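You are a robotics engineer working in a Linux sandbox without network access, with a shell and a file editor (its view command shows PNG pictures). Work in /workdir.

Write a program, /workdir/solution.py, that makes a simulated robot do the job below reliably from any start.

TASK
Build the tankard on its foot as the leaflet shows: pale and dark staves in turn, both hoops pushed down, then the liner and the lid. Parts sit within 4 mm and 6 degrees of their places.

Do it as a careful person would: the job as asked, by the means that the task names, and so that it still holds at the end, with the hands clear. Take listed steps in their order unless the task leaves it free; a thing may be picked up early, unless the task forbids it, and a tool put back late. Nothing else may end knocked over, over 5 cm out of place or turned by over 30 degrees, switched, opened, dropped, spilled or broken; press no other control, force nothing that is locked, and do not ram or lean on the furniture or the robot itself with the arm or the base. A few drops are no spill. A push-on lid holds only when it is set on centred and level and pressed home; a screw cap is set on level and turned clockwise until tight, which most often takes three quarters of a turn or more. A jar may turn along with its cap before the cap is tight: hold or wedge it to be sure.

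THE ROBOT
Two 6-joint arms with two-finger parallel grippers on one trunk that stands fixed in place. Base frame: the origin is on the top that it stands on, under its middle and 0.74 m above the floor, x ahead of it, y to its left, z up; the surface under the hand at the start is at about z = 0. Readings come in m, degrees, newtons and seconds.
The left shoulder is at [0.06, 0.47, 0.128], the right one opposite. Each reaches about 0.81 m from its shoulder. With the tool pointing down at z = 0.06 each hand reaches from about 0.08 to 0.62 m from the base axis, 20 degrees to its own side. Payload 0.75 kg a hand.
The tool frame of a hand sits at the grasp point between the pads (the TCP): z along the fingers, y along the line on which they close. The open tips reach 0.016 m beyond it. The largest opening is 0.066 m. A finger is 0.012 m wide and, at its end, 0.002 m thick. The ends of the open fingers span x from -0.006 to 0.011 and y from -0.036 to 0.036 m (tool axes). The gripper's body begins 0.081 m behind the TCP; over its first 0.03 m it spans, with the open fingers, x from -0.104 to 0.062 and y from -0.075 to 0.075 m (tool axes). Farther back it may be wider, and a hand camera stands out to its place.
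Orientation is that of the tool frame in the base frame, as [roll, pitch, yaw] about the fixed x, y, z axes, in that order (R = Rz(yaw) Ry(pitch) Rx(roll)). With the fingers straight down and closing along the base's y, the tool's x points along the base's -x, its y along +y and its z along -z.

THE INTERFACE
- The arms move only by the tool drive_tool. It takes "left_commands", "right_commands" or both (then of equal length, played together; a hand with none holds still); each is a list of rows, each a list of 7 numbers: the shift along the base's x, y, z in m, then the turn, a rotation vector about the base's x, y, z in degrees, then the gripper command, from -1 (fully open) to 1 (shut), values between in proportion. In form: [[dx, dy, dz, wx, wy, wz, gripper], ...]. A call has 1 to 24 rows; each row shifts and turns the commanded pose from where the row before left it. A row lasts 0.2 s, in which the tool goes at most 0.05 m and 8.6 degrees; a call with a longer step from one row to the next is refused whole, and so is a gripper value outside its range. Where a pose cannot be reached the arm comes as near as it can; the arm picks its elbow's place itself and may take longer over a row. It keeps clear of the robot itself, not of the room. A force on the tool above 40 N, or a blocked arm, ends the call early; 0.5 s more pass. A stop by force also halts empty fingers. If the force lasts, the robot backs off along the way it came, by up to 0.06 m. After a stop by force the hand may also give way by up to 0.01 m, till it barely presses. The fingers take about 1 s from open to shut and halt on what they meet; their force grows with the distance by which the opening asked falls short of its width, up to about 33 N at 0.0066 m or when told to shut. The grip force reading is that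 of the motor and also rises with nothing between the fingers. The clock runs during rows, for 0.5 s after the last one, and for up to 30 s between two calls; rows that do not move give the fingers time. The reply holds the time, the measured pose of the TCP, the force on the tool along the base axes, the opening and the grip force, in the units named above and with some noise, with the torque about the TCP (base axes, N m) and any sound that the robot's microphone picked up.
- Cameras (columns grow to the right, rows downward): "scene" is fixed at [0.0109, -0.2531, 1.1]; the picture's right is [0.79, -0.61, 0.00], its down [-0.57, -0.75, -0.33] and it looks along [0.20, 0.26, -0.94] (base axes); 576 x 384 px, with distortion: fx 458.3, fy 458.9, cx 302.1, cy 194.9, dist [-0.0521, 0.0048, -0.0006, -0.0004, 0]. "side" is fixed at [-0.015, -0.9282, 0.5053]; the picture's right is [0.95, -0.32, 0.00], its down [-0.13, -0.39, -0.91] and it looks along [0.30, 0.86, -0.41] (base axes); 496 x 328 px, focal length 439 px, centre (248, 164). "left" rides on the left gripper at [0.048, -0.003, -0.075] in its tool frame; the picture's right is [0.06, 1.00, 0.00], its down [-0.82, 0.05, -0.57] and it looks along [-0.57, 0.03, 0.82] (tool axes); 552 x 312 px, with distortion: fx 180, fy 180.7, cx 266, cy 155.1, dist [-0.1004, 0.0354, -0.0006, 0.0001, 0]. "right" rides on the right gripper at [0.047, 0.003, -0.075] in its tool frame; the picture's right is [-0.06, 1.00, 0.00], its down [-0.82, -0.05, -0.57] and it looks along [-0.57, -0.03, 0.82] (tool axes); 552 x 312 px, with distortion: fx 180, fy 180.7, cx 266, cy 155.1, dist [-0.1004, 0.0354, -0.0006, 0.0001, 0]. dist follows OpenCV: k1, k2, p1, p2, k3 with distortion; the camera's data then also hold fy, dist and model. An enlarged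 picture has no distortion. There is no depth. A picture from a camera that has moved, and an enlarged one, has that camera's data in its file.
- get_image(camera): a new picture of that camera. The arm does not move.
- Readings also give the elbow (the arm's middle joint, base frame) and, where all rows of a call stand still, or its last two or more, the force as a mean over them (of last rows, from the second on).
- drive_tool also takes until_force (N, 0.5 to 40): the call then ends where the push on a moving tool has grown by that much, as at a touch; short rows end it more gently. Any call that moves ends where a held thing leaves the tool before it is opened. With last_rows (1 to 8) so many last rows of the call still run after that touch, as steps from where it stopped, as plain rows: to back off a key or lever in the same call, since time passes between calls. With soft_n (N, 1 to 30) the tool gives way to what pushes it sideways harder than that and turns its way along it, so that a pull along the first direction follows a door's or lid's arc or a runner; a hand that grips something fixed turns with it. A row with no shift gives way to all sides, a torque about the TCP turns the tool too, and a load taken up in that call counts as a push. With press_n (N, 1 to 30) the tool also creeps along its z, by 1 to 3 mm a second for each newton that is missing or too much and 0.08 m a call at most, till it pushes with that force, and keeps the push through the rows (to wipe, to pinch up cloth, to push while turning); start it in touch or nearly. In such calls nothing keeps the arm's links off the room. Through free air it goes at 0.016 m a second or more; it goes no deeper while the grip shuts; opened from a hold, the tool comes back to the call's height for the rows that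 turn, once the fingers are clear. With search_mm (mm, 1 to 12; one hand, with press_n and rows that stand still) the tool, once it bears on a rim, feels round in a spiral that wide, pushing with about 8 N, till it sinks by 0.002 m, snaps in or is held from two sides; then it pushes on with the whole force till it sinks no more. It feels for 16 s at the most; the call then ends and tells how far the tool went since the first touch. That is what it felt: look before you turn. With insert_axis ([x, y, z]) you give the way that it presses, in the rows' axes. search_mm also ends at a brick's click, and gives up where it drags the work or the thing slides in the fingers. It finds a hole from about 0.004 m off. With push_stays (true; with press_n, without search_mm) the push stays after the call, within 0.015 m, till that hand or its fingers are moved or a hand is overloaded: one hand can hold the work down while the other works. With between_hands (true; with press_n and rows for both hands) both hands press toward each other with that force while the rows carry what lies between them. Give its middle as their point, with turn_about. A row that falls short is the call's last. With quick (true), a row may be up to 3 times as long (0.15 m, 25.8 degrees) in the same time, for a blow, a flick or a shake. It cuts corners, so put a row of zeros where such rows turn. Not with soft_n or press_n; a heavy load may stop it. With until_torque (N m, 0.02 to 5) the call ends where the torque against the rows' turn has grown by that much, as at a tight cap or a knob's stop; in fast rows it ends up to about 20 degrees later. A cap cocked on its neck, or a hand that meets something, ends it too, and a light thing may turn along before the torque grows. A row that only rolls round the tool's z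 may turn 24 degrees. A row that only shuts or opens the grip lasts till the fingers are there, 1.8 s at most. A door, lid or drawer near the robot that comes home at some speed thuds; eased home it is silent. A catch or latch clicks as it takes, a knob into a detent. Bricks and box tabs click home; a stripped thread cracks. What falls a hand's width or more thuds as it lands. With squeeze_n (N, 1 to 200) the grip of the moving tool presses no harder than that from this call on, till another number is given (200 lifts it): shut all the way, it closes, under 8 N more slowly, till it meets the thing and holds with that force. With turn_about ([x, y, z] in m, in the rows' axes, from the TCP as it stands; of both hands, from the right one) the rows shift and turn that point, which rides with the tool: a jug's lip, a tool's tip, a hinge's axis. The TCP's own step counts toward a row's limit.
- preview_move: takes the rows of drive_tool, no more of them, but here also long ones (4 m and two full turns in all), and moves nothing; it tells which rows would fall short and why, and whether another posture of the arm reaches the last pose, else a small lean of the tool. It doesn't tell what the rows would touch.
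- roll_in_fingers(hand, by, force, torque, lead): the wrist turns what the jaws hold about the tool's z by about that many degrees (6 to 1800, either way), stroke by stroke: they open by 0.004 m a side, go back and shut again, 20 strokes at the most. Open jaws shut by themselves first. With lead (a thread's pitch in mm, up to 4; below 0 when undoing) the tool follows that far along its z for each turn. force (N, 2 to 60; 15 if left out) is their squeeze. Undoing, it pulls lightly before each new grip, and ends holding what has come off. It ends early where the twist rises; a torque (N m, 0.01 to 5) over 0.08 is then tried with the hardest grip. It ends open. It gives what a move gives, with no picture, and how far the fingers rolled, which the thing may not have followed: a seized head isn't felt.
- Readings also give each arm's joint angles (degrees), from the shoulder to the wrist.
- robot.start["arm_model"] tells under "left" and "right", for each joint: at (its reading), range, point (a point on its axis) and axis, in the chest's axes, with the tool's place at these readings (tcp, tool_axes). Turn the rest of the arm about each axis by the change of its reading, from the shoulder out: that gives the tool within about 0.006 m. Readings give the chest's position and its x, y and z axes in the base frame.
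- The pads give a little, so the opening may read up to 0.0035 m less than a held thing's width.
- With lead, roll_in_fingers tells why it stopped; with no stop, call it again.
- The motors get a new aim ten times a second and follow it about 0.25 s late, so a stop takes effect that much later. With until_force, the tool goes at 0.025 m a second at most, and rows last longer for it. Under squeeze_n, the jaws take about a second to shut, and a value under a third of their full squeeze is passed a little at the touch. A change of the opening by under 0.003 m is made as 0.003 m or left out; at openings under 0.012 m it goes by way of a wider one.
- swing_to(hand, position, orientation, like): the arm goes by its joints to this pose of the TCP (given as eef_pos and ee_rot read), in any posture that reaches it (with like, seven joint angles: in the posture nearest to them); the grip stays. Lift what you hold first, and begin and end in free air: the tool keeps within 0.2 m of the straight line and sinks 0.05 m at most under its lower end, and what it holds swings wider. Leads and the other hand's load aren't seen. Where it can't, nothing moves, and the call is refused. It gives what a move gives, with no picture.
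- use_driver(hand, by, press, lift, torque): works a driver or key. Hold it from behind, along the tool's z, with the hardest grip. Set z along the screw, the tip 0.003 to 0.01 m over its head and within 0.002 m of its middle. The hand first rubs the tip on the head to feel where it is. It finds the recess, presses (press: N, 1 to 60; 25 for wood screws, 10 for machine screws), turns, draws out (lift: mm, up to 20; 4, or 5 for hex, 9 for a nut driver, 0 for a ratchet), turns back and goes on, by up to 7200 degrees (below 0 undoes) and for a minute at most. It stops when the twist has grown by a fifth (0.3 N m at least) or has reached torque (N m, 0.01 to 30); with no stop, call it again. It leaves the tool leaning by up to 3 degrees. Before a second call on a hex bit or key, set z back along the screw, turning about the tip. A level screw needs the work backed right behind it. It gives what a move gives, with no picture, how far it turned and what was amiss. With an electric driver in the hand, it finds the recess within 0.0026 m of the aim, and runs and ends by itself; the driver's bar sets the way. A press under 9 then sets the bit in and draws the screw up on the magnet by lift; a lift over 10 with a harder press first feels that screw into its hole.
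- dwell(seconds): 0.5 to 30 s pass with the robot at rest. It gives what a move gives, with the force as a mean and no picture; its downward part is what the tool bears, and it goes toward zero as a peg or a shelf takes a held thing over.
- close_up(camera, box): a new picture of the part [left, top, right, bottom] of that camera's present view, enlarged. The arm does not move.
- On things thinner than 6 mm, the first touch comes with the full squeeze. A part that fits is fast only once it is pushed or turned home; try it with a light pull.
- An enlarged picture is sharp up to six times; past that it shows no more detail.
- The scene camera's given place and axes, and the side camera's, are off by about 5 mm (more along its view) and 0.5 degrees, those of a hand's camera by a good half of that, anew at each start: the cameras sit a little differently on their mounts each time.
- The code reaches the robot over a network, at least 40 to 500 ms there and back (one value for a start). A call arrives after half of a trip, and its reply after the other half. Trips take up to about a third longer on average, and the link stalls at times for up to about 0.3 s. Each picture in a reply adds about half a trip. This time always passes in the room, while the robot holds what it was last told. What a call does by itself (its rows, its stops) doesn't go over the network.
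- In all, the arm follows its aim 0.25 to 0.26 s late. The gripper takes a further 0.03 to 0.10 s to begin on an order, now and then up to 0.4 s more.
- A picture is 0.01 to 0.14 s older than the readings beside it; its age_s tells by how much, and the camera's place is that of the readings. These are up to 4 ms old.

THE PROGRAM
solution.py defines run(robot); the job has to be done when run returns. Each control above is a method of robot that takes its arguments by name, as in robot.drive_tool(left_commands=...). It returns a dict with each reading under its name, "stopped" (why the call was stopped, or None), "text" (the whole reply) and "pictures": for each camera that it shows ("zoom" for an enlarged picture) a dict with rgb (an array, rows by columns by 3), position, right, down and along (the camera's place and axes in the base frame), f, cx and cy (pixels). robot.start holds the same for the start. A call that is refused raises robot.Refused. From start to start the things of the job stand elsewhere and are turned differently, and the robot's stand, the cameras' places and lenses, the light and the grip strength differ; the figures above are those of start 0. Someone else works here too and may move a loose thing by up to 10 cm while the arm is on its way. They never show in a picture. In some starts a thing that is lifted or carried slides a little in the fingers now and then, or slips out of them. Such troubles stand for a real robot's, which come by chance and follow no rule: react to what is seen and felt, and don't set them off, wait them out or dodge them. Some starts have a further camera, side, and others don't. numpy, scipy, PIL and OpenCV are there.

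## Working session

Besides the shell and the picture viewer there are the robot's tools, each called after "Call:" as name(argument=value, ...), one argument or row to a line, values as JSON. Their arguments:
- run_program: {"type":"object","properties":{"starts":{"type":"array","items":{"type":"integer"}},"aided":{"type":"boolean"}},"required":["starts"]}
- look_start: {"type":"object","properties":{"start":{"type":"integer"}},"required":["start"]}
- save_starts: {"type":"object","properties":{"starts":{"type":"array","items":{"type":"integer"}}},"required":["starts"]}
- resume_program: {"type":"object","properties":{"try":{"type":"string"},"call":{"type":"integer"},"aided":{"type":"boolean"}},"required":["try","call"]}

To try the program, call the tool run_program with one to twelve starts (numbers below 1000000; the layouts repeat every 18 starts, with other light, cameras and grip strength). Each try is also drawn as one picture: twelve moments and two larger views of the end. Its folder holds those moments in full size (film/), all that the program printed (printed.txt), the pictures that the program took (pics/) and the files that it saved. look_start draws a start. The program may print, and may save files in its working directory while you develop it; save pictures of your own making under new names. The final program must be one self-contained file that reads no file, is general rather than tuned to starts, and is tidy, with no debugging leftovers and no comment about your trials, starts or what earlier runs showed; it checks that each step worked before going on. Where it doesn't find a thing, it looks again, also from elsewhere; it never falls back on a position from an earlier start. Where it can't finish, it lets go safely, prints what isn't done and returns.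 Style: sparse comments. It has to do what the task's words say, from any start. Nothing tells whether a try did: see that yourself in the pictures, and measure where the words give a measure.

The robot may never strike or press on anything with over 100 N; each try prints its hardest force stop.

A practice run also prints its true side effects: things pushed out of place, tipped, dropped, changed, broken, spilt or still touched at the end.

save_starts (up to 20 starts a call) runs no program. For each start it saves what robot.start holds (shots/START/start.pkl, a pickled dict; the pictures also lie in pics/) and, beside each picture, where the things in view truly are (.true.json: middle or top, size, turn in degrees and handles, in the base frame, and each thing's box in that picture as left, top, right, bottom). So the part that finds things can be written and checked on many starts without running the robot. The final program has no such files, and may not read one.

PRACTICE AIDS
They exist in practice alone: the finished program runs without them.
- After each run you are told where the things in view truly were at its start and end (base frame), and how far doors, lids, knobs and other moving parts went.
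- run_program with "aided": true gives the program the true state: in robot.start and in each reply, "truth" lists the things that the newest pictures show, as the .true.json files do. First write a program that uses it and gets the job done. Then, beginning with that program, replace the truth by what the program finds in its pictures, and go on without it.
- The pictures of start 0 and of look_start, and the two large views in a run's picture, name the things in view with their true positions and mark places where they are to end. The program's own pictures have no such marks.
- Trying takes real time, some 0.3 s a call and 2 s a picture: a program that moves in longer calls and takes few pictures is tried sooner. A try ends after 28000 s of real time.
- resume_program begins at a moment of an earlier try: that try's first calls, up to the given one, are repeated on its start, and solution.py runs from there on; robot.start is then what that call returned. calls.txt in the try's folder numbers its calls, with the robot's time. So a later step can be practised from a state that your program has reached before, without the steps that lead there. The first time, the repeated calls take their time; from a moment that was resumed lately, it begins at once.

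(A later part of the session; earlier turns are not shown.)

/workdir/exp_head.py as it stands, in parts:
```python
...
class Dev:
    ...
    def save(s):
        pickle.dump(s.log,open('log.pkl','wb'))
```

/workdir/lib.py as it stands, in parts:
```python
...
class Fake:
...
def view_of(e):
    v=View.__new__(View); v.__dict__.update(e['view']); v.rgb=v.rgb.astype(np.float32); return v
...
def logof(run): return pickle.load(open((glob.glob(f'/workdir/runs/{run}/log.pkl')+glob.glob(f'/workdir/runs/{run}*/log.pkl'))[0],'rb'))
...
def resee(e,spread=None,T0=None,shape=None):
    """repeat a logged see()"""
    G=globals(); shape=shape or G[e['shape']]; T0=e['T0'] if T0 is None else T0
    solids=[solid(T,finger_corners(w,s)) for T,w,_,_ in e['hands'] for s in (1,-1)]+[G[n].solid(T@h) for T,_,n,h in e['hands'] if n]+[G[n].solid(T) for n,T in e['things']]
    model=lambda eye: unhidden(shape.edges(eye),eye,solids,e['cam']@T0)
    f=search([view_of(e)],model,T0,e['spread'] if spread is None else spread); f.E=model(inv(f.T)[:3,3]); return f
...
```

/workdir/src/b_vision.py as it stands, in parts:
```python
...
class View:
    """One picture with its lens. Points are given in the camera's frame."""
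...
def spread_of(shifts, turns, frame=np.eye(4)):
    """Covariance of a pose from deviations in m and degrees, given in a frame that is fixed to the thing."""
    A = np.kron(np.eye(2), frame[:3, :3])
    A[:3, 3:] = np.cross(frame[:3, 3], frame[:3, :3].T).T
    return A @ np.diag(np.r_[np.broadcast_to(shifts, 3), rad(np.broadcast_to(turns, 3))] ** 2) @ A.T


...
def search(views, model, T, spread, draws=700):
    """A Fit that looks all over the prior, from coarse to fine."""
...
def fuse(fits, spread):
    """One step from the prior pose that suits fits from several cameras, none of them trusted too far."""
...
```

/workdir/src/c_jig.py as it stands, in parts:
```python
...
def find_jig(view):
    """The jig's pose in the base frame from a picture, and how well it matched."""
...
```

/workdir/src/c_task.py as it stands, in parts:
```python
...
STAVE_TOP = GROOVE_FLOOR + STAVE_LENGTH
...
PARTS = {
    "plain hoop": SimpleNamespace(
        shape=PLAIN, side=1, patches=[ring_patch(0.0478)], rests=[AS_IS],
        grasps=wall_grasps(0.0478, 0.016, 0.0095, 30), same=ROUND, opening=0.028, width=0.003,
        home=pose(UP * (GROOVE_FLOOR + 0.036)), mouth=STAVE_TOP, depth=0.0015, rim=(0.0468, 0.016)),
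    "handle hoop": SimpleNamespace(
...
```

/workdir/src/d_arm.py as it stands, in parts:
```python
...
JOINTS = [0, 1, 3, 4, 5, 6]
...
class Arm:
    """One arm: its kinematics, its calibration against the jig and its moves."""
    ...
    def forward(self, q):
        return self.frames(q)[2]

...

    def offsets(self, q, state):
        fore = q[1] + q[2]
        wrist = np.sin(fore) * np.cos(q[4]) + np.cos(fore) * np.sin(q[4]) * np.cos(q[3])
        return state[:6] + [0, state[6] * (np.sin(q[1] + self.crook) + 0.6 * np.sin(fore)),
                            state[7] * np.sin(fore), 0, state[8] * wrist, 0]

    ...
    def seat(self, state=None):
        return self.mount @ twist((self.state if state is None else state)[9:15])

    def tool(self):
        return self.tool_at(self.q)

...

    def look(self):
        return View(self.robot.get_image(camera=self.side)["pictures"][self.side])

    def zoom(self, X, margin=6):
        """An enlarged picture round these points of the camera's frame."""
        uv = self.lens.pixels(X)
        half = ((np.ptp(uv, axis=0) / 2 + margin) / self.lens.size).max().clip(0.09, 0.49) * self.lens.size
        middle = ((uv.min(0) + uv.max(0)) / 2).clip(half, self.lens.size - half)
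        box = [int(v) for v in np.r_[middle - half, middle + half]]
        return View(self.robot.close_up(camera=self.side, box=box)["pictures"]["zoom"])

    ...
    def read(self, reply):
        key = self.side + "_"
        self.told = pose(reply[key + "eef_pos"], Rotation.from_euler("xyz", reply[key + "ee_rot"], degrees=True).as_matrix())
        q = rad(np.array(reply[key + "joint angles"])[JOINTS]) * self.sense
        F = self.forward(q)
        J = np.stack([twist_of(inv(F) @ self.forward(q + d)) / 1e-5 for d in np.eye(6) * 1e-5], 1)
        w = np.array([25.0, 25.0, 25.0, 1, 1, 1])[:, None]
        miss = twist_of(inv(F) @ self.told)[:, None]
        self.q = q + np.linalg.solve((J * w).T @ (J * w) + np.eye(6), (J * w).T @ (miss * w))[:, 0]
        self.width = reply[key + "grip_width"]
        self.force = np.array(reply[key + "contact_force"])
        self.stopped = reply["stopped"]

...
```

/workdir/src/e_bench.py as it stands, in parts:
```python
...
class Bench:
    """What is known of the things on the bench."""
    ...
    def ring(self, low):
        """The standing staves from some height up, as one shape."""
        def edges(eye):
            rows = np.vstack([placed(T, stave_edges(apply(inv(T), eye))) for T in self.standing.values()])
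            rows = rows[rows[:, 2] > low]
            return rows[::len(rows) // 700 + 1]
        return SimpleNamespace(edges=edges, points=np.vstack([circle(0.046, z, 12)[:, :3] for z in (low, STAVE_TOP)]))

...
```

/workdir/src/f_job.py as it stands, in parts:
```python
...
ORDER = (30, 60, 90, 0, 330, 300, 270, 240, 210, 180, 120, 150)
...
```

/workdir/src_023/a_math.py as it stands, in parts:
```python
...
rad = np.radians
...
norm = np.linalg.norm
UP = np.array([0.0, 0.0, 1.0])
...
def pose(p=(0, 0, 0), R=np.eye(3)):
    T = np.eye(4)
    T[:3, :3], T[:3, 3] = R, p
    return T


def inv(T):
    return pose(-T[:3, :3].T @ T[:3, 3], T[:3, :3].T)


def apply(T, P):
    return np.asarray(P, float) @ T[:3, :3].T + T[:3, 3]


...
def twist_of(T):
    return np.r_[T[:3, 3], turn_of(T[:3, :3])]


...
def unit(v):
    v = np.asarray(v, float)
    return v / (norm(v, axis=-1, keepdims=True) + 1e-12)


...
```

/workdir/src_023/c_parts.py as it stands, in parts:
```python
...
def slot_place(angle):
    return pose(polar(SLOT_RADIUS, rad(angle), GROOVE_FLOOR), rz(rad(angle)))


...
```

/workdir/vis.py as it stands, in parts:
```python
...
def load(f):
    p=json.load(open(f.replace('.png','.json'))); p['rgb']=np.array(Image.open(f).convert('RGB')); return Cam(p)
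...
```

```bash
cd /workdir && python3 - <<'E'
import re,glob,numpy as np
for f in sorted(glob.glob('/workdir/runs/02[0-4]_start*/log.txt')):
    L=open(f).read().split('\n'); part=None; seq=[]; out=[]
    for i,l in enumerate(L):
        m=re.search(r'PLAN (plain|handle|liner|lid)\D* ([\d.]+) (\w+) ([\d.]+)',l)
        if m: part=m.group(1); side=m.group(3); tilt=m.group(4); k=None
        if part and ' width ' in l: k=0; first=None
        m=re.search(r'^\[(\d+)\] see (\w+) (\d+) ([\d.]+) \[(.*)\]',l)
        if part and m and k is not None and m.group(2)==side:
            x=np.array(m.group(5).split(),float)
            if k==0 or m.group(1)==first or int(m.group(1))==int(first)+1: first=first or m.group(1); k=1; a=x
            else: out.append(f'{part[:3]}{tilt[:-3]} {deg_:.1f}/{np.linalg.norm(x[3:]):.1f}d {np.linalg.norm(x[:3]):.1f}mm') ; k=None
            deg_=np.linalg.norm(a[3:])
    if out: print(f.split('/')[-2][1:].replace('_start','/'),' | '.join(out))
E
sed -n '/^\[39[0-9]\]/,/^\[402\]/p' runs/020_start10/log.txt | grep -v "SPOT\|settle" | cut -c1-150 | tail -6
```

```text
20/0 pla0 0.8/0.5d 1.6mm | han15 0.9/1.2d 1.8mm
20/1 pla0 0.7/1.1d 1.5mm | han15 1.7/1.1d 2.0mm
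20/10 pla0 0.6/1.1d 0.5mm | han15 2.0/1.3d 1.5mm
20/2 pla20 0.8/0.4d 0.4mm | han15 0.8/0.3d 2.2mm | lin35 1.2/1.1d 2.9mm
20/6 pla0 1.4/1.8d 1.6mm | han15 1.1/1.9d 2.7mm
22/0 pla0 0.9/0.7d 0.3mm | han15 0.5/0.4d 0.3mm | lin30 3.4/0.3d 0.5mm | lid5 0.0/0.2d 0.1mm
23/19 pla0 1.0/0.5d 0.2mm | han15 0.5/0.3d 0.2mm | lin30 0.8/0.1d 0.2mm | lid20 0.3/0.1d 0.0mm
23/21 pla0 2.0/0.5d 0.5mm | han15 1.2/0.2d 0.2mm | lin30 1.3/0.5d 1.4mm | lid20 0.1/0.0d 0.0mm
23/22 pla0 1.1/0.6d 0.2mm | han15 4.0/0.2d 0.5mm | lin30 1.7/0.2d 0.4mm | lid0 0.2/0.1d 0.1mm
23/23 pla0 0.9/0.2d 0.1mm
23/24 pla0 0.8/0.3d 0.1mm
23/26 pla0 0.8/0.6d 0.3mm
23/28 pla0 1.1/0.3d 0.2mm | han15 1.7/1.5d 1.8mm | lin35 2.1/0.8d 1.4mm | lid15 0.2/0.2d 0.1mm
23/32 pla20 0.8/0.6d 0.6mm | han15 1.0/0.4d 1.0mm | lin40 0.8/0.4d 0.9mm
23/34 pla0 4.5/0.4d 0.3mm
24/20 pla20 0.8/0.6d 0.7mm | han15 0.2/0.3d 0.4mm | lin35 1.5/0.4d 0.8mm | lin40 4.6/0.2d 0.3mm | lid10 0.2/0.1d 0.1mm
24/24 pla0 0.7/0.2d 0.3mm | han15 0.5/0.3d 0.3mm | lin20 0.6/0.1d 0.2mm | lid15 0.2/0.2d 0.0mm
24/32 pla20 1.0/0.8d 10.7mm | pla20 1.6/0.2d 0.2mm | han15 1.4/1.0d 1.7mm | lin40 2.6/1.1d 2.2mm
24/34 pla0 4.5/0.2d 0.4mm | han15 0.9/0.3d 0.5mm | lin25 1.2/0.1d 0.1mm | lid0 0.1/0.1d 0.1mm
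24/35 pla0 0.8/0.5d 0.2mm | han15 1.7/1.1d 0.3mm | lin30 1.3/0.3d 0.5mm | lid5 0.1/0.0d 0.0mm
[556] see right 16 0.07 [-9.33 -6.12  1.44  1.51 -1.47  2.43]
[559] see right 29 0.12 [11.29  0.73 -3.84 -1.04 -0.21  0.3 ]
[560] see right 40 0.14 [-12.95   8.55   1.7   -0.62  -1.23   0.61]
[561] see right 34 0.11 [ 7.93  1.12 -4.51 -0.03  1.17 -0.05]
[561] TROUBLE the handle hoop was not found
[562] TRUTH fail 12 staves [ 0.75 -0.25 71.  ] zmax 71.00 tilt 1 | plain [ 1.  1. 52.] 1 | handle [  1. -20.  85.] 5 -90.00
```

```bash
cd /workdir && cat > solution.py <<'E'
def run(robot):
    r=robot.get_image(camera='left'); print(sorted(r)[:40])
    r=robot.close_up(camera='left',box=[100,100,300,212]); print(len(r), 'left_eef_pos' in r, r['text'][:200])
    raise SystemExit
E
```

```text
(no output)
```

Call:
run_program(
  starts=[0],
)

```text
start 0: the program ran to its end; ended at 0 s after 2 calls; force stops 0; side effects: none; picture: runs/025_start0/film.png
truly, at the start (base frame, m): pale stave middle [0.212, 0.105, 0.067], turned -180.0 degrees; pale stave middle [0.257, 0.105, 0.067], turned -180.0 degrees; pale stave middle [0.302, 0.105, 0.067], turned -180.0 degrees; pale stave middle [0.347, 0.105, 0.067], turned -180.0 degrees; pale stave middle [0.392, 0.105, 0.067], turned -180.0 degrees; pale stave middle [0.437, 0.105, 0.067], turned -180.0 degrees; dark stave middle [0.213, -0.184, 0.067], turned 0.0 degrees; dark stave middle [0.258, -0.184, 0.067], turned 0.0 degrees; dark stave middle [0.303, -0.184, 0.067], turned 0.0 degrees; dark stave middle [0.348, -0.184, 0.067], turned 0.0 degrees; dark stave middle [0.393, -0.184, 0.067], turned 0.0 degrees; dark stave middle [0.438, -0.184, 0.067], turned 0.0 degrees; plain hoop middle [0.119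, 0.286, 0.008], turned 166.0 degrees; handle hoop middle [0.339, -0.383, 0.016], turned -160.0 degrees; steel liner middle [0.329, 0.244, 0.064], turned 71.0 degrees; tankard lid middle [0.498, -0.362, 0.022], turned -164.0 degrees
truly, at the end (base frame, m): pale stave middle [0.212, 0.105, 0.067], turned -180.0 degrees; pale stave middle [0.257, 0.105, 0.067], turned -180.0 degrees; pale stave middle [0.302, 0.105, 0.067], turned -180.0 degrees; pale stave middle [0.347, 0.105, 0.067], turned -180.0 degrees; pale stave middle [0.392, 0.105, 0.067], turned -180.0 degrees; pale stave middle [0.437, 0.105, 0.067], turned -180.0 degrees; dark stave middle [0.213, -0.184, 0.067], turned 0.0 degrees; dark stave middle [0.258, -0.184, 0.067], turned 0.0 degrees; dark stave middle [0.303, -0.184, 0.067], turned 0.0 degrees; dark stave middle [0.348, -0.184, 0.067], turned 0.0 degrees; dark stave middle [0.393, -0.184, 0.067], turned 0.0 degrees; dark stave middle [0.438, -0.184, 0.067], turned 0.0 degrees; plain hoop middle [0.119, 0.286, 0.008], turned 166.0 degrees; handle hoop middle [0.339, -0.383, 0.016], turned -160.0 degrees; steel liner middle [0.329, 0.244, 0.064], turned 71.0 degrees; tankard lid middle [0.498, -0.362, 0.022], turned -164.0 degrees
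['pictures', 'stopped', 'taken', 'text']
4 False 2.60 times; it has an f, cx and cy of its own
```

```bash
cd /workdir && cp -r src src_024 && python3 - <<'E'
import re
p='src/d_arm.py'; s=open(p).read()
s=s.replace('''    def look(self):
        return View(self.robot.get_image(camera=self.side)["pictures"][self.side])
''','''    def view_of(self, picture):
        """A resting arm creeps, so each picture also renews its readings."""
        view = View(picture)
        self.q = self.refined(self.q, view.told @ inv(self.mount), 1e-4)
        return view

    def look(self):
        return self.view_of(self.robot.get_image(camera=self.side)["pictures"][self.side])
''')
s=s.replace('''        return View(self.robot.close_up(camera=self.side, box=box)["pictures"]["zoom"])''','''        return self.view_of(self.robot.close_up(camera=self.side, box=box)["pictures"]["zoom"])''')
s=s.replace('''        q = rad(np.array(reply[key + "joint angles"])[JOINTS]) * self.sense
        F = self.forward(q)
        J = np.stack([twist_of(inv(F) @ self.forward(q + d)) / 1e-5 for d in np.eye(6) * 1e-5], 1)
        w = np.array([25.0, 25.0, 25.0, 1, 1, 1])[:, None]
        miss = twist_of(inv(F) @ self.told)[:, None]
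        self.q = q + np.linalg.solve((J * w).T @ (J * w) + np.eye(6), (J * w).T @ (miss * w))[:, 0]
''','''        self.q = self.refined(rad(np.array(reply[key + "joint angles"])[JOINTS]) * self.sense, self.told, 1)
''')
s=s.replace('''    def offsets(self, q, state):''','''    def refined(self, q, T, trust):
        """Joint readings that agree better with the reading T of the tool."""
        back, weight = inv(self.forward(q)), np.array([25, 25, 25, 1, 1, 1])
        J = np.stack([weight * twist_of(back @ self.forward(q + d)) / 1e-5 for d in np.eye(6) * 1e-5], 1)
        return q + np.linalg.solve(J.T @ J + trust * np.eye(6), J.T @ (weight * twist_of(back @ T)))

    def offsets(self, q, state):''')
open(p,'w').write(s)
E
export OMP_NUM_THREADS=1; python3 -c "
from lib import *
for n in range(0,18,3):
    for side in ('left','right'):
        a=Arm(Fake(n),side); q=a.q.copy(); T=a.forward(q); a.view_of(a.robot.start['pictures'][side]); print(n,side,twist_of(inv(T)@a.forward(a.q))*[1e3,1e3,1e3,57,57,57])
"; grep -n "self.look()\|\.look()\|\.zoom(" src/*.py
```

```text
0 left [ 0.   -0.    0.   -0.   -0.05 -0.03]
0 right [ 0.   -0.    0.01 -0.03 -0.03  0.03]
3 left [-0.    0.   -0.   -0.02 -0.   -0.02]
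3 right [-0.   -0.    0.   -0.   -0.03 -0.  ]
6 left [-0.   -0.    0.    0.04 -0.04  0.  ]
6 right [ 0.    0.   -0.    0.   -0.01  0.06]
9 left [ 0.    0.   -0.    0.01 -0.03 -0.02]
9 right [-0.    0.    0.    0.04 -0.01  0.05]
12 left [-0.   -0.    0.    0.01  0.    0.  ]
12 right [-0.   -0.    0.   -0.02 -0.04  0.02]
15 left [-0.   -0.   -0.   -0.05 -0.   -0.03]
15 right [ 0.01 -0.01  0.01 -0.07 -0.04  0.01]
src/d_arm.py:119:        view = self.look()
src/f_job.py:89:        view = arm.look()
src/f_job.py:107:        view = view or arm.zoom(apply(seen, shape.points), 6 + 400 * np.sqrt(spread[2, 2]))
src/f_job.py:142:        aside = watcher.zoom(apply(inv(watcher.camera()), np.vstack([apply(T, arm.load.points), mouth.points])), 8)
src/h_parts.py:6:        view, bench = arm.look(), self.bench
src/h_parts.py:97:        views = [(arm, arm.zoom(apply(inv(arm.camera()), room[room[:, 2] > (name == "liner") * 0.11]))) for arm in self.arms.values()]
```

```bash
cd /workdir && export OMP_NUM_THREADS=1 && cat > t23.py <<'E'
from lib import *
B=Bench(np.eye(4)); B.standing={a:slot_place(a) for a in ORDER}
for r in ('024_start20','024_start24','024_start34','024_start35','024_start32'):
    L=logof(r); last={}; seen=set(); out=[]
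    for e in L:
        side=1 if e['cam'][1,3]>0 else -1
        if e['tag']=='fix': last[tuple(e['cam'].round(6).ravel())]=e
        if e.get('shape')=='ring' and (k:=tuple(e['cam'].round(6).ravel())) in last and k not in seen:
            seen.add(k); f=last[k]
            cam=e['cam']@inv(f['view']['told'])@e['view']['told']
            old=apply(e['cam']@e['T'],UP*STAVE_TOP)
            e2=dict(e,cam=cam); fit=resee(e2,T0=inv(cam),shape=B.ring(STAVE_TOP-0.02))
            new=apply(cam@fit.T,UP*STAVE_TOP); d=-unit(cam[:3,3]*[1,1,0]); F=np.c_[d,np.cross(UP,d),UP]
            print(r[-2:],e['n'],side,'old',(old-UP*STAVE_TOP)@F*1e3,'new',(new-UP*STAVE_TOP)@F*1e3,round(fit.share,2),(cam[:3,3]*1e3).round())
E
python3 t23.py
```

```text
20 392 -1 old [-0.37  0.08 -0.05] new [-0.06  0.28  0.38] 0.76 [-212. -174.  237.]
20 452 1 old [ 0.27  0.78 -0.49] new [ 0.64  0.32 -0.1 ] 0.74 [-161.  131.  221.]
20 516 -1 old [ 3.83 -0.75 -0.55] new [ 3.01  0.23 -1.17] 0.86 [-204. -170.  250.]
20 595 -1 old [ 4.7  -6.79 -1.04] new [ 5.58 -6.42 -0.68] 0.73 [-180. -149.  232.]
20 655 1 old [ 2.8   1.11 -1.62] new [ 3.56  0.26 -1.2 ] 0.63 [-184.  147.  230.]
24 375 -1 old [ 1.46 -0.11 -0.38] new [ 1.73  0.17 -0.04] 0.71 [-215. -174.  233.]
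24 441 1 old [-2.32  0.62  0.82] new [-2.12  0.41  0.99] 0.66 [-164.  137.  219.]
24 501 -1 old [ 3.75 -0.06 -1.36] new [ 3.85  0.19 -1.22] 0.89 [-209. -171.  250.]
24 548 1 old [ 4.97  0.47 -1.63] new [ 5.19  0.23 -1.47] 0.68 [-188.  155.  229.]
34 368 -1 old [0.66 0.36 0.44] new [0.51 0.39 0.22] 0.81 [-218. -178.  233.]
34 432 1 old [ 0.94  0.1  -0.29] new [ 1.15 -0.09 -0.1 ] 0.58 [-120.  167.  219.]
34 490 -1 old [ 3.08 -1.12 -1.42] new [ 3.19 -0.92 -1.27] 0.87 [-209. -173.  250.]
34 536 1 old [ 1.43  0.36 -0.8 ] new [ 1.83  0.28 -0.7 ] 0.62 [-154.  217.  250.]
35 367 -1 old [ 0.31  0.19 -0.15] new [0.44 0.35 0.04] 0.79 [-207. -167.  251.]
35 419 1 old [-1.21  0.47  0.33] new [-1.01  0.22  0.54] 0.71 [-161.  132.  218.]
35 477 -1 old [ 2.02 -0.28 -1.35] new [ 2.59  0.11 -1.01] 0.84 [-160. -130.  219.]
35 525 1 old [ 3.44  0.8  -1.69] new [ 3.83  0.42 -1.33] 0.7 [-183.  150.  228.]
32 397 -1 old [-1.28  0.13  0.81] new [-1.31  0.12  0.83] 0.81 [-215. -173.  232.]
32 451 1 old [ 0.08 -0.03  0.19] new [ 0.18 -0.14  0.31] 0.62 [-156.  130.  219.]
```

```bash
cd /workdir && python3 -c "
from PIL import Image
im=Image.open('runs/024_start35/film.png'); print(im.size); w,h=im.size
im.crop((0,h-int(h*0.45),w,h)).save('v/a.png')"; grep -h "TRUTH handle\|TRUTH end" runs/02[234]*/log.txt | grep -o "handle \[.*" | cut -c1-36 | tr '\n' ';'; python3 -c "
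import json;d=json.load(open('/workdir/shots/0/pics/000_scene.true.json'));print({k:(v if k!='things' else [t for t in v if 'handle' in t['name']]) for k,v in d.items()})"
```

```text
(1280, 1000)
handle [  0. -21.  83.] 4 -91.00;handle [  0. -21.  83.] 2 -91.00;handle [  0. -21.  83.] 4 -91.00 | s;handle [  0. -21.  84.] 4 -90.00;handle [  1. -22.  84.] 3 -89.00;handle [  0. -21.  83.] 4 -89.00 | s;handle [  0. -21.  83.] 4 -90.00;handle [  0. -22.  83.] 3 -90.00;handle [  0. -20.  83.] 5 -90.00;handle [  0. -20.  84.] 2 -91.00;handle [  0. -20.  83.] 3 -90.00 | s;handle [  0. -21.  84.] 4 -90.00;handle [  0. -22.  84.] 3 -90.00;handle [  1. -21.  83.] 5 -91.00 | s;handle [  0. -21.  83.] 5 -90.00;handle [  0. -21.  83.] 3 -90.00;handle [  0. -21.  84.] 4 -90.00;handle [  0. -21.  83.] 3 -90.00;handle [  0. -20.  83.] 4 -92.00 | s;handle [  0. -20.  83.] 5 -92.00 | s;handle [  1. -21.  83.] 5 -90.00;handle [  0. -21.  83.] 3 -90.00;handle [  0. -20.  83.] 4 -91.00 | s;handle [  2. -22.  83.] 4 -91.00 | s;handle [  0. -21.  84.] 5 -91.00;handle [  0. -21.  84.] 5 -91.00;handle [  0. -21.  84.] 5 -91.00;handle [  0. -21.  84.] 4 -90.00;handle [  1. -22.  83.] 4 -90.00;handle [  0. -20.  83.] 4 -89.00 | s;handle [  0. -20.  83.] 4 -90.00 | s;handle [  0. -21.  84.] 5 -91.00;handle [  0. -22.  83.] 3 -91.00;handle [  0. -20.  83.] 3 -91.00 | s;handle [  1. -21.  83.] 4 -91.00 | s;{'time_s': 0.0, 'things': [{'name': 'handle hoop', 'centre': [0.339, -0.383, 0.016], 'size': [0.137, 0.095, 0.07], 'yaw': -160.0, 'tilt': 28, 'foot_top_z': [-0.047, 0.079], 'box': [438, 281, 475, 337]}]}
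```

View /workdir/v/a.png

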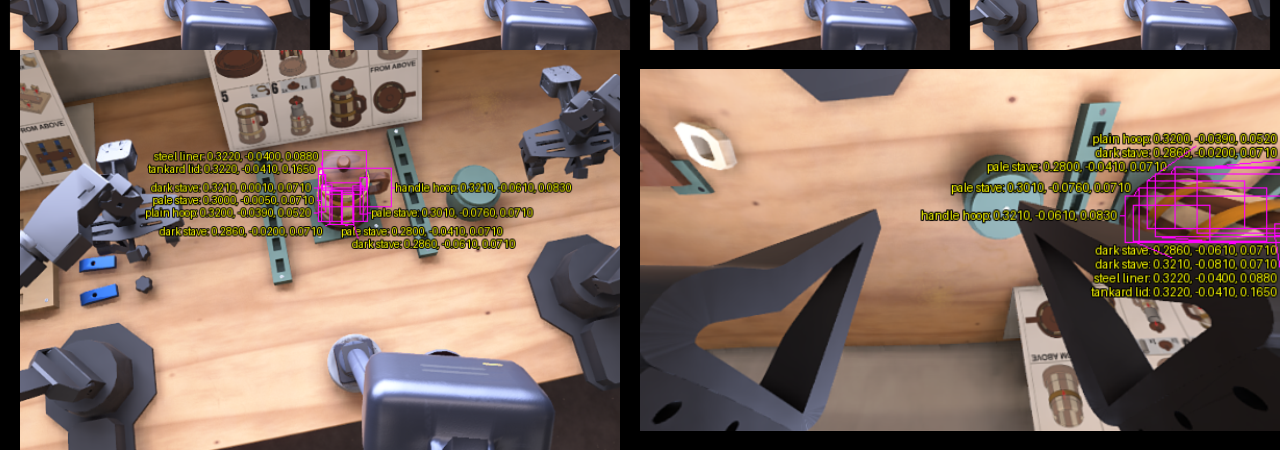

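```bash
cd /workdir && python3 - <<'E'
import re,glob,numpy as np
np.set_printoptions(precision=2,suppress=True,linewidth=200)
R=[];names=[]
for f in sorted(glob.glob('/workdir/runs/02[034]_start*/log.txt')):
    L=open(f).read().split('\n'); want=False
    for l in L:
        if 'TRUTH staves' in l: break
        if 'PLAN' in l: ang=l.split()[2]
        if ' seat ' in l: want=True; seat=np.array(re.search(r'seat \[(.*?)\]',l).group(1).split(),float)
        m=re.search(r'^\[(\d+)\] see (\w+) (\d+) ([\d.]+) \[(.*)\]',l)
        if m and want:
            R.append(np.r_[float(m.group(3)),float(m.group(4)),np.array(m.group(5).split(),float),seat[2]]); names.append((f.split('/')[-2],m.group(1),ang)); want=False
R=np.array(R); print(len(R))
for p in (1,5,50,95,99): print(p,np.percentile(R,p,axis=0))
for r,n in zip(R,names):
    if r[1]<0.55 or abs(r[4])>2.5 or np.abs(r[5:8]).max()>3.5 or r[8]>2: print(n,r)
E
grep -h "TRUTH staves" runs/02[034]*/log.txt | sed 's/.*staves//; s/  */ /g' | tr '\n' ';'
```

```text
288
1 [55.83  0.41 -0.79 -2.87 -1.24 -1.01 -0.26 -1.85 -0.68]
5 [71.35  0.67 -0.55 -2.06 -0.7  -0.22 -0.16 -1.03 -0.47]
50 [111.     0.82   0.04  -0.06   0.09   0.03   0.     0.11   0.13]
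95 [129.65   0.91   0.7    2.27   4.93   1.03   0.17   1.52   2.07]
99 [147.13   0.93   1.07   2.66   8.31   1.47   0.39   3.41   6.67]
('020_start0', '172', '300') [69.    0.72  0.5  -1.34  0.01  0.26 -0.11 -1.31  2.04]
('020_start1', '263', '210') [105.     0.77   0.29   1.27   4.06   0.31   0.02   1.04   0.53]
('020_start10', '69', '60') [142.     0.86   0.23   3.65   6.24  -0.3   -0.07   0.87   0.11]
('020_start10', '90', '90') [117.     0.85   0.05   0.82   2.85  -0.42  -0.1    0.38   0.92]
('020_start10', '126', '330') [96.    0.67 -0.72  0.4   7.67  0.86 -0.18  0.24 -0.12]
('020_start10', '196', '270') [84.    0.61 -0.52  1.86  7.25  1.33 -0.09  1.71  0.53]
('020_start10', '218', '240') [126.     0.76  -0.42  -1.6    3.63   1.42   0.18   3.96  -0.1 ]
('020_start10', '279', '120') [57.    0.42 -0.52 -1.68  8.25 -1.3  -1.49  1.52  0.06]
('020_start10', '305', '150') [82.    0.85 -0.02  2.48  7.08 -1.2   0.28  1.6   0.03]
('020_start16', '247', '210') [96.    0.84  0.13  1.65  3.81  0.51 -0.07  0.35 -0.27]
('020_start2', '52', '30') [48.    0.35 -0.03 -3.5  -0.1  -0.88  0.95 -2.02  3.05]
('020_start3', '48', '30') [41.    0.25  0.26 -0.64 -0.69  3.09 -0.1   1.08  0.46]
('020_start6', '193', '270') [100.     0.72  -0.36  -0.12   5.95   1.2   -0.02   1.02   0.26]
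('020_start6', '269', '180') [123.     0.9   -0.01   1.18   0.14   0.28   0.02   0.1    2.28]
('020_start8', '46', '30') [35.    0.26 -0.37  2.59  3.14  1.97 -2.89  0.72  1.08]
('023_start20', '120', '0') [80.    0.81 -0.6  -2.39 -0.38 -0.02 -0.02 -1.51  9.51]
('023_start20', '165', '300') [116.     0.85   1.13   0.3    0.11   0.15  -0.08   0.03   2.11]
('023_start21', '157', '330') [122.     0.73  -0.55  -0.86   5.27   0.85   0.01   1.82  -0.54]
('023_start21', '226', '270') [107.     0.78   0.25   0.87   4.32   0.95   0.02  -0.07  -1.09]
('023_start21', '306', '180') [113.     0.82  -0.01  -1.6    0.69   0.02   0.1   -0.12   2.22]
('023_start21', '370', '150') [79.    0.82  0.47  1.92  6.83 -1.72 -0.18  3.62  2.7 ]
('023_start22', '270', '210') [94.    0.68  0.52 -0.02  7.67  0.7  -0.15  0.24  0.28]
('023_start22', '358', '150') [78.    0.81 -0.19  2.08  5.13  1.08  0.08 -3.81  6.39]
('023_start23', '227', '270') [114.     0.69   0.35  -2.86   2.8   -0.98   0.03   0.31  -0.24]
('023_start24', '213', '270') [96.    0.74  0.45 -0.83  9.06  1.61 -0.28  0.21  0.21]
('023_start24', '259', '210') [104.     0.81   1.01   1.15   3.67   0.78  -0.22   0.66   0.11]
('023_start26', '285', '210') [101.     0.73   0.07   1.08   8.73   1.37  -0.16   0.94  -0.25]
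('023_start26', '357', '150') [73.    0.76 -0.19 -1.03  2.99 -0.58 -0.04  0.27  1.1 ]
('023_start28', '116', '0') [80.    0.81  0.53 -2.01  0.26 -0.13 -0.13 -1.94  8.55]
('023_start28', '140', '330') [105.     0.74  -0.28  -0.94   9.24   1.13  -0.09   0.43  -0.03]
('023_start28', '208', '270') [102.     0.74   0.32   1.04   4.14   0.63  -0.14  -0.21   0.12]
('023_start28', '289', '180') [123.     0.9    1.11  -0.4    1.15   0.04  -0.08  -0.09   2.09]
('023_start32', '120', '0') [70.    0.74  0.48 -2.2  -0.6  -0.11 -0.22 -1.71 10.38]
('023_start32', '186', '300') [99.    0.72 -0.21 -2.91  3.75 -0.12 -0.07  0.55 -0.58]
('023_start32', '214', '300') [104.     0.91  -0.02   0.93  -0.48  -0.04  -0.03   1.46   3.18]
('023_start32', '262', '240') [119.     0.72  -0.68  -3.47   3.09   0.85   0.04   3.38   0.71]
('023_start32', '288', '210') [111.     0.86   0.42   0.49   3.7    0.2   -0.09  -0.62  -0.3 ]
('024_start20', '217', '270') [106.     0.82   0.35   0.48   4.05   0.39  -0.02   0.19   0.18]
('024_start24', '237', '240') [118.     0.86  -0.17   0.11   0.45   0.09   0.05  -0.01   4.94]
('024_start24', '298', '120') [122.     0.89   0.12   1.25   3.74  -0.17  -0.03  -0.12   0.39]
('024_start24', '333', '150') [70.    0.73  0.1   0.85  4.13  0.59 -0.08  3.12  1.17]
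('024_start32', '122', '0') [69.    0.75  0.07 -1.7  -0.72 -0.03 -0.15  0.39  3.95]
('024_start32', '192', '300') [120.     0.84   0.65  -0.65   0.44   0.02  -0.03   0.29   6.  ]
('024_start32', '307', '120') [107.     0.78   0.21  -1.07   4.3    0.52  -0.05   0.62   0.78]
('024_start32', '354', '150') [83.    0.86 -0.07  2.37  4.55 -0.23  0.05  0.62  0.18]
('024_start35', '118', '0') [72.    0.75  0.17  0.27 -0.58 -0.08 -0.07 -0.73  6.12]
('024_start35', '263', '210') [85.    0.75  0.34  1.34  5.19  1.45 -0.12  0.22  0.07]
('024_start35', '330', '150') [78.    0.81 -0.47  2.69  5.51  1.37  0.39  1.4   0.39]
 [-0.25 -0.17 71. ] zmax 71.00 tilt 0; [ 0.92 -0.58 71. ] zmax 71.00 tilt 0; [ 0.17 -0.17 71. ] zmax 71.00 tilt 0; [ 0.5 -0.33 71. ] zmax 71.00 tilt 0; [-0.58 -1.08 67.67] zmax 71.00 tilt 90; [-0.08 0. 71. ] zmax 71.00 tilt 0; [ 0.25 0. 71. ] zmax 71.00 tilt 0; [ 0.17 0.08 71. ] zmax 71.00 tilt 0; [ 0.42 0.58 71. ] zmax 71.00 tilt 0; [ 0.42 -0.75 71. ] zmax 71.00 tilt 0; [-0.33 -0.08 71. ] zmax 71.00 tilt 0; [ 0.17 -0.25 71. ] zmax 71.00 tilt 0; [ 0.08 -0.33 71. ] zmax 71.00 tilt 0; [ 0.58 0.17 71. ] zmax 71.00 tilt 0; [ 0.08 0.42 71. ] zmax 71.00 tilt 0; [-0.08 -0.25 71. ] zmax 71.00 tilt 0; [ 0.5 0.67 71. ] zmax 71.00 tilt 0; [ 0.08 -0.17 71. ] zmax 71.00 tilt 0; [-0.08 0.08 71. ] zmax 71.00 tilt 0; [ 0.67 0.58 71. ] zmax 71.00 tilt 0;
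```

```bash
cd /workdir && export OMP_NUM_THREADS=1 && cat > t24.py <<'E'
from lib import *
import re
B=Bench(np.eye(4)); B.standing={a:slot_place(a) for a in ORDER}
ring=B.ring(STAVE_TOP-0.02); spread=spread_of([0.003,0.003,0.001],[0.3,0.3,2],pose(UP*STAVE_TOP))
for r in ('024_start20','024_start24','024_start34','024_start35'):
    L=logof(r); lines=open(f'runs/{r}/log.txt').read().split('\n')
    for i,l in enumerate(lines):
        if 'INSPECT' in l and 'lid' not in l:
            n=int(l[1:l.index(']')]); es=[e for e in L if e['n']==n and e['tag']=='see'][:2]; fits=[]; o=[]
            for e in es:
                f=[x for x in L if x['tag']=='fix' and np.allclose(x['cam'],e['cam'])][-1]
                cam=e['cam']@inv(f['view']['told'])@e['view']['told']
                name=l.split()[2]; part=PARTS[[k for k in PARTS if k.startswith(name)][0]]
                e2=dict(e,cam=cam,things=e['things']+[(e['shape'],part.home)])
                fit=resee(e2,spread,inv(cam),ring); fit.doubt=spread_of(0.0005,0.5); fits.append(fit); o.append(round(fit.share,2))
            t=np.array(re.search(r'staves \[(.*?)\]',lines[i+1]).group(1).split(),float)
            s=re.search(r'steel \[(.*?)\]',lines[i+1])
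            print(r[-2:],n,name,o,apply(fuse(fits,spread),UP*STAVE_TOP)*1e3,'truth',2*t[:2],s and s.group(1), l[l.index('[',3):][:20] if name=='liner' else '')
E
python3 t24.py
```

```text
20 412 plain [0.75, 0.73] [  0.21   0.33 133.83] truth [0.16 0.  ] None 
20 430 plain [0.75, 0.78] [  0.02   0.17 133.56] truth [0. 0.] None 
20 476 handle [0.71, 0.71] [  0.6   -0.33 134.4 ] truth [-0.16 -1.16] None 
20 498 handle [0.67, 0.73] [  0.1   -0.29 134.6 ] truth [-0.34 -1.  ] None 
20 635 liner [0.66, 0.65] [  1.31   0.39 134.22] truth [0.5  1.16]  0.  1. 88. [-0.44  0.53  0.11] 
20 638 handle [0.68, 0.65] [  1.57   0.26 133.87] truth [0.5  1.16]  0.  1. 88. 
24 392 plain [0.73, 0.79] [ -0.58   1.01 133.65] truth [0.66 1.34] None 
24 411 plain [0.74, 0.77] [ -0.44   0.88 133.6 ] truth [0.66 1.16] None 
24 465 handle [0.66, 0.79] [  1.08  -1.33 134.85] truth [ 1.16 -1.  ] None 
24 484 handle [0.67, 0.82] [  0.59  -0.09 134.84] truth [1.16 0.16] None 
24 525 liner [0.71, 0.66] [  0.61  -0.44 134.28] truth [0.84 0.5 ]  1.  0. 88. [-0.38  0.1   0.1 ] 
24 528 handle [0.67, 0.76] [  0.81  -0.29 134.54] truth [0.84 0.5 ]  1.  0. 88. 
34 385 plain [0.6, 0.72] [ -0.04  -0.32 134.08] truth [ 0.16 -0.16] None 
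34 403 plain [0.67, 0.77] [ -0.15  -0.21 133.93] truth [0.16 0.  ] None 
34 455 handle [0.66, 0.8] [  0.71  -0.83 134.61] truth [ 0.16 -0.84] None 
34 472 handle [0.69, 0.68] [  1.05  -1.31 134.52] truth [ 0.84 -2.  ] None 
34 515 liner [0.56, 0.75] [  0.55   1.03 133.81] truth [-0.34  0.5 ]  0.  0. 88. [ 0.02  0.41 -0.56] 
34 518 handle [0.52, 0.63] [  0.44   0.8  133.32] truth [-0.34  0.5 ]  0.  0. 88. 
35 384 plain [0.68, 0.76] [ -0.01   0.48 132.61] truth [1.34 0.16] None 
35 401 plain [0.77, 0.85] [ -0.07   0.23 132.94] truth [0.84 0.34] None 
35 442 handle [0.64, 0.73] [  1.59  -0.43 134.22] truth [ 1.34 -0.66] None 
35 460 handle [0.65, 0.77] [  0.56  -0.76 134.7 ] truth [ 1.16 -1.5 ] None 
35 500 liner [0.65, 0.6] [  0.08   1.01 134.97] truth [1.16 0.84]  1.  1. 88. [-0.12  0.7  -0.61] 
35 503 handle [0.67, 0.72] [  0.04   0.35 134.99] truth [1.16 0.84]  1.  1. 88. 
```

```bash
cd /workdir && export OMP_NUM_THREADS=1 && ls shots | tr '\n' ' '; python3 -c "
from lib import *
for n in range(18):
    s=Fake(n).start; o=[]
    for c in s['pictures']:
        T,sc=find_jig(View(s['pictures'][c])); o.append(f'{c[:2]} {sc:.2f} {T[0,3]*1e3:.0f},{T[1,3]*1e3:.0f}')
    print(n,' | '.join(o))
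"; grep -h " fix " runs/02[34]*/log.txt | awk '{n=substr($1,2)+0; if(n<30) print ($4=="None")?"None":"ok"}' | sort | uniq -c
```

```text
0 1 10 11 12 13 14 15 16 17 2 3 4 5 6 7 8 9 0 sc 0.43 314,-40 | ri 0.40 318,-32 | le 0.41 326,-48 | si 0.42 318,-56
1 sc 0.44 362,32 | ri 0.37 378,8 | le 0.39 370,8 | si 0.51 362,28
2 sc 0.41 366,-52 | ri 0.35 374,-36 | le 0.39 366,-40 | si 0.26 370,-24
3 sc 0.20 374,12 | ri 0.48 346,28 | le 0.42 378,12 | si 0.30 362,-16
4 sc 0.43 330,-44 | ri 0.46 302,-20 | le 0.41 322,-32 | si 0.54 318,-32
5 sc 0.40 378,8 | ri 0.41 370,16 | le 0.15 414,-204 | si 0.46 370,36
6 sc 0.43 318,16 | ri 0.35 310,20 | le 0.46 318,0 | si 0.22 326,32
7 sc 0.43 378,12 | ri 0.41 374,16 | le 0.34 366,12 | si 0.27 374,4
8 sc 0.39 370,12 | ri 0.38 374,20 | le 0.27 378,-16 | si 0.20 366,-12
9 sc 0.40 370,8 | ri 0.36 374,-4 | le 0.38 358,8 | si 0.54 374,20
10 sc 0.35 366,-36 | ri 0.42 370,-32 | le 0.44 358,-60 | si 0.39 370,-12
11 sc 0.47 378,8 | ri 0.39 370,16 | le 0.33 382,20 | si 0.43 370,28
12 sc 0.48 366,40 | ri 0.27 370,8 | le 0.45 366,0 | si 0.26 370,4
13 sc 0.45 266,8 | ri 0.05 394,16 | le 0.32 254,-8 | si 0.53 270,32
14 sc 0.37 354,-44 | ri 0.38 358,-32 | le 0.40 362,-28 | si 0.29 358,-40
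15 sc 0.48 326,12 | ri 0.34 334,-4 | le 0.44 310,12 | si 0.46 310,0
16 sc 0.49 282,-40 | ri 0.25 274,-56 | le 0.27 254,-48 | si 0.38 266,-32
17 sc 0.44 310,-32 | ri 0.43 326,-32 | le 0.49 326,-56 | si 0.30 314,-20
    209 ok
```

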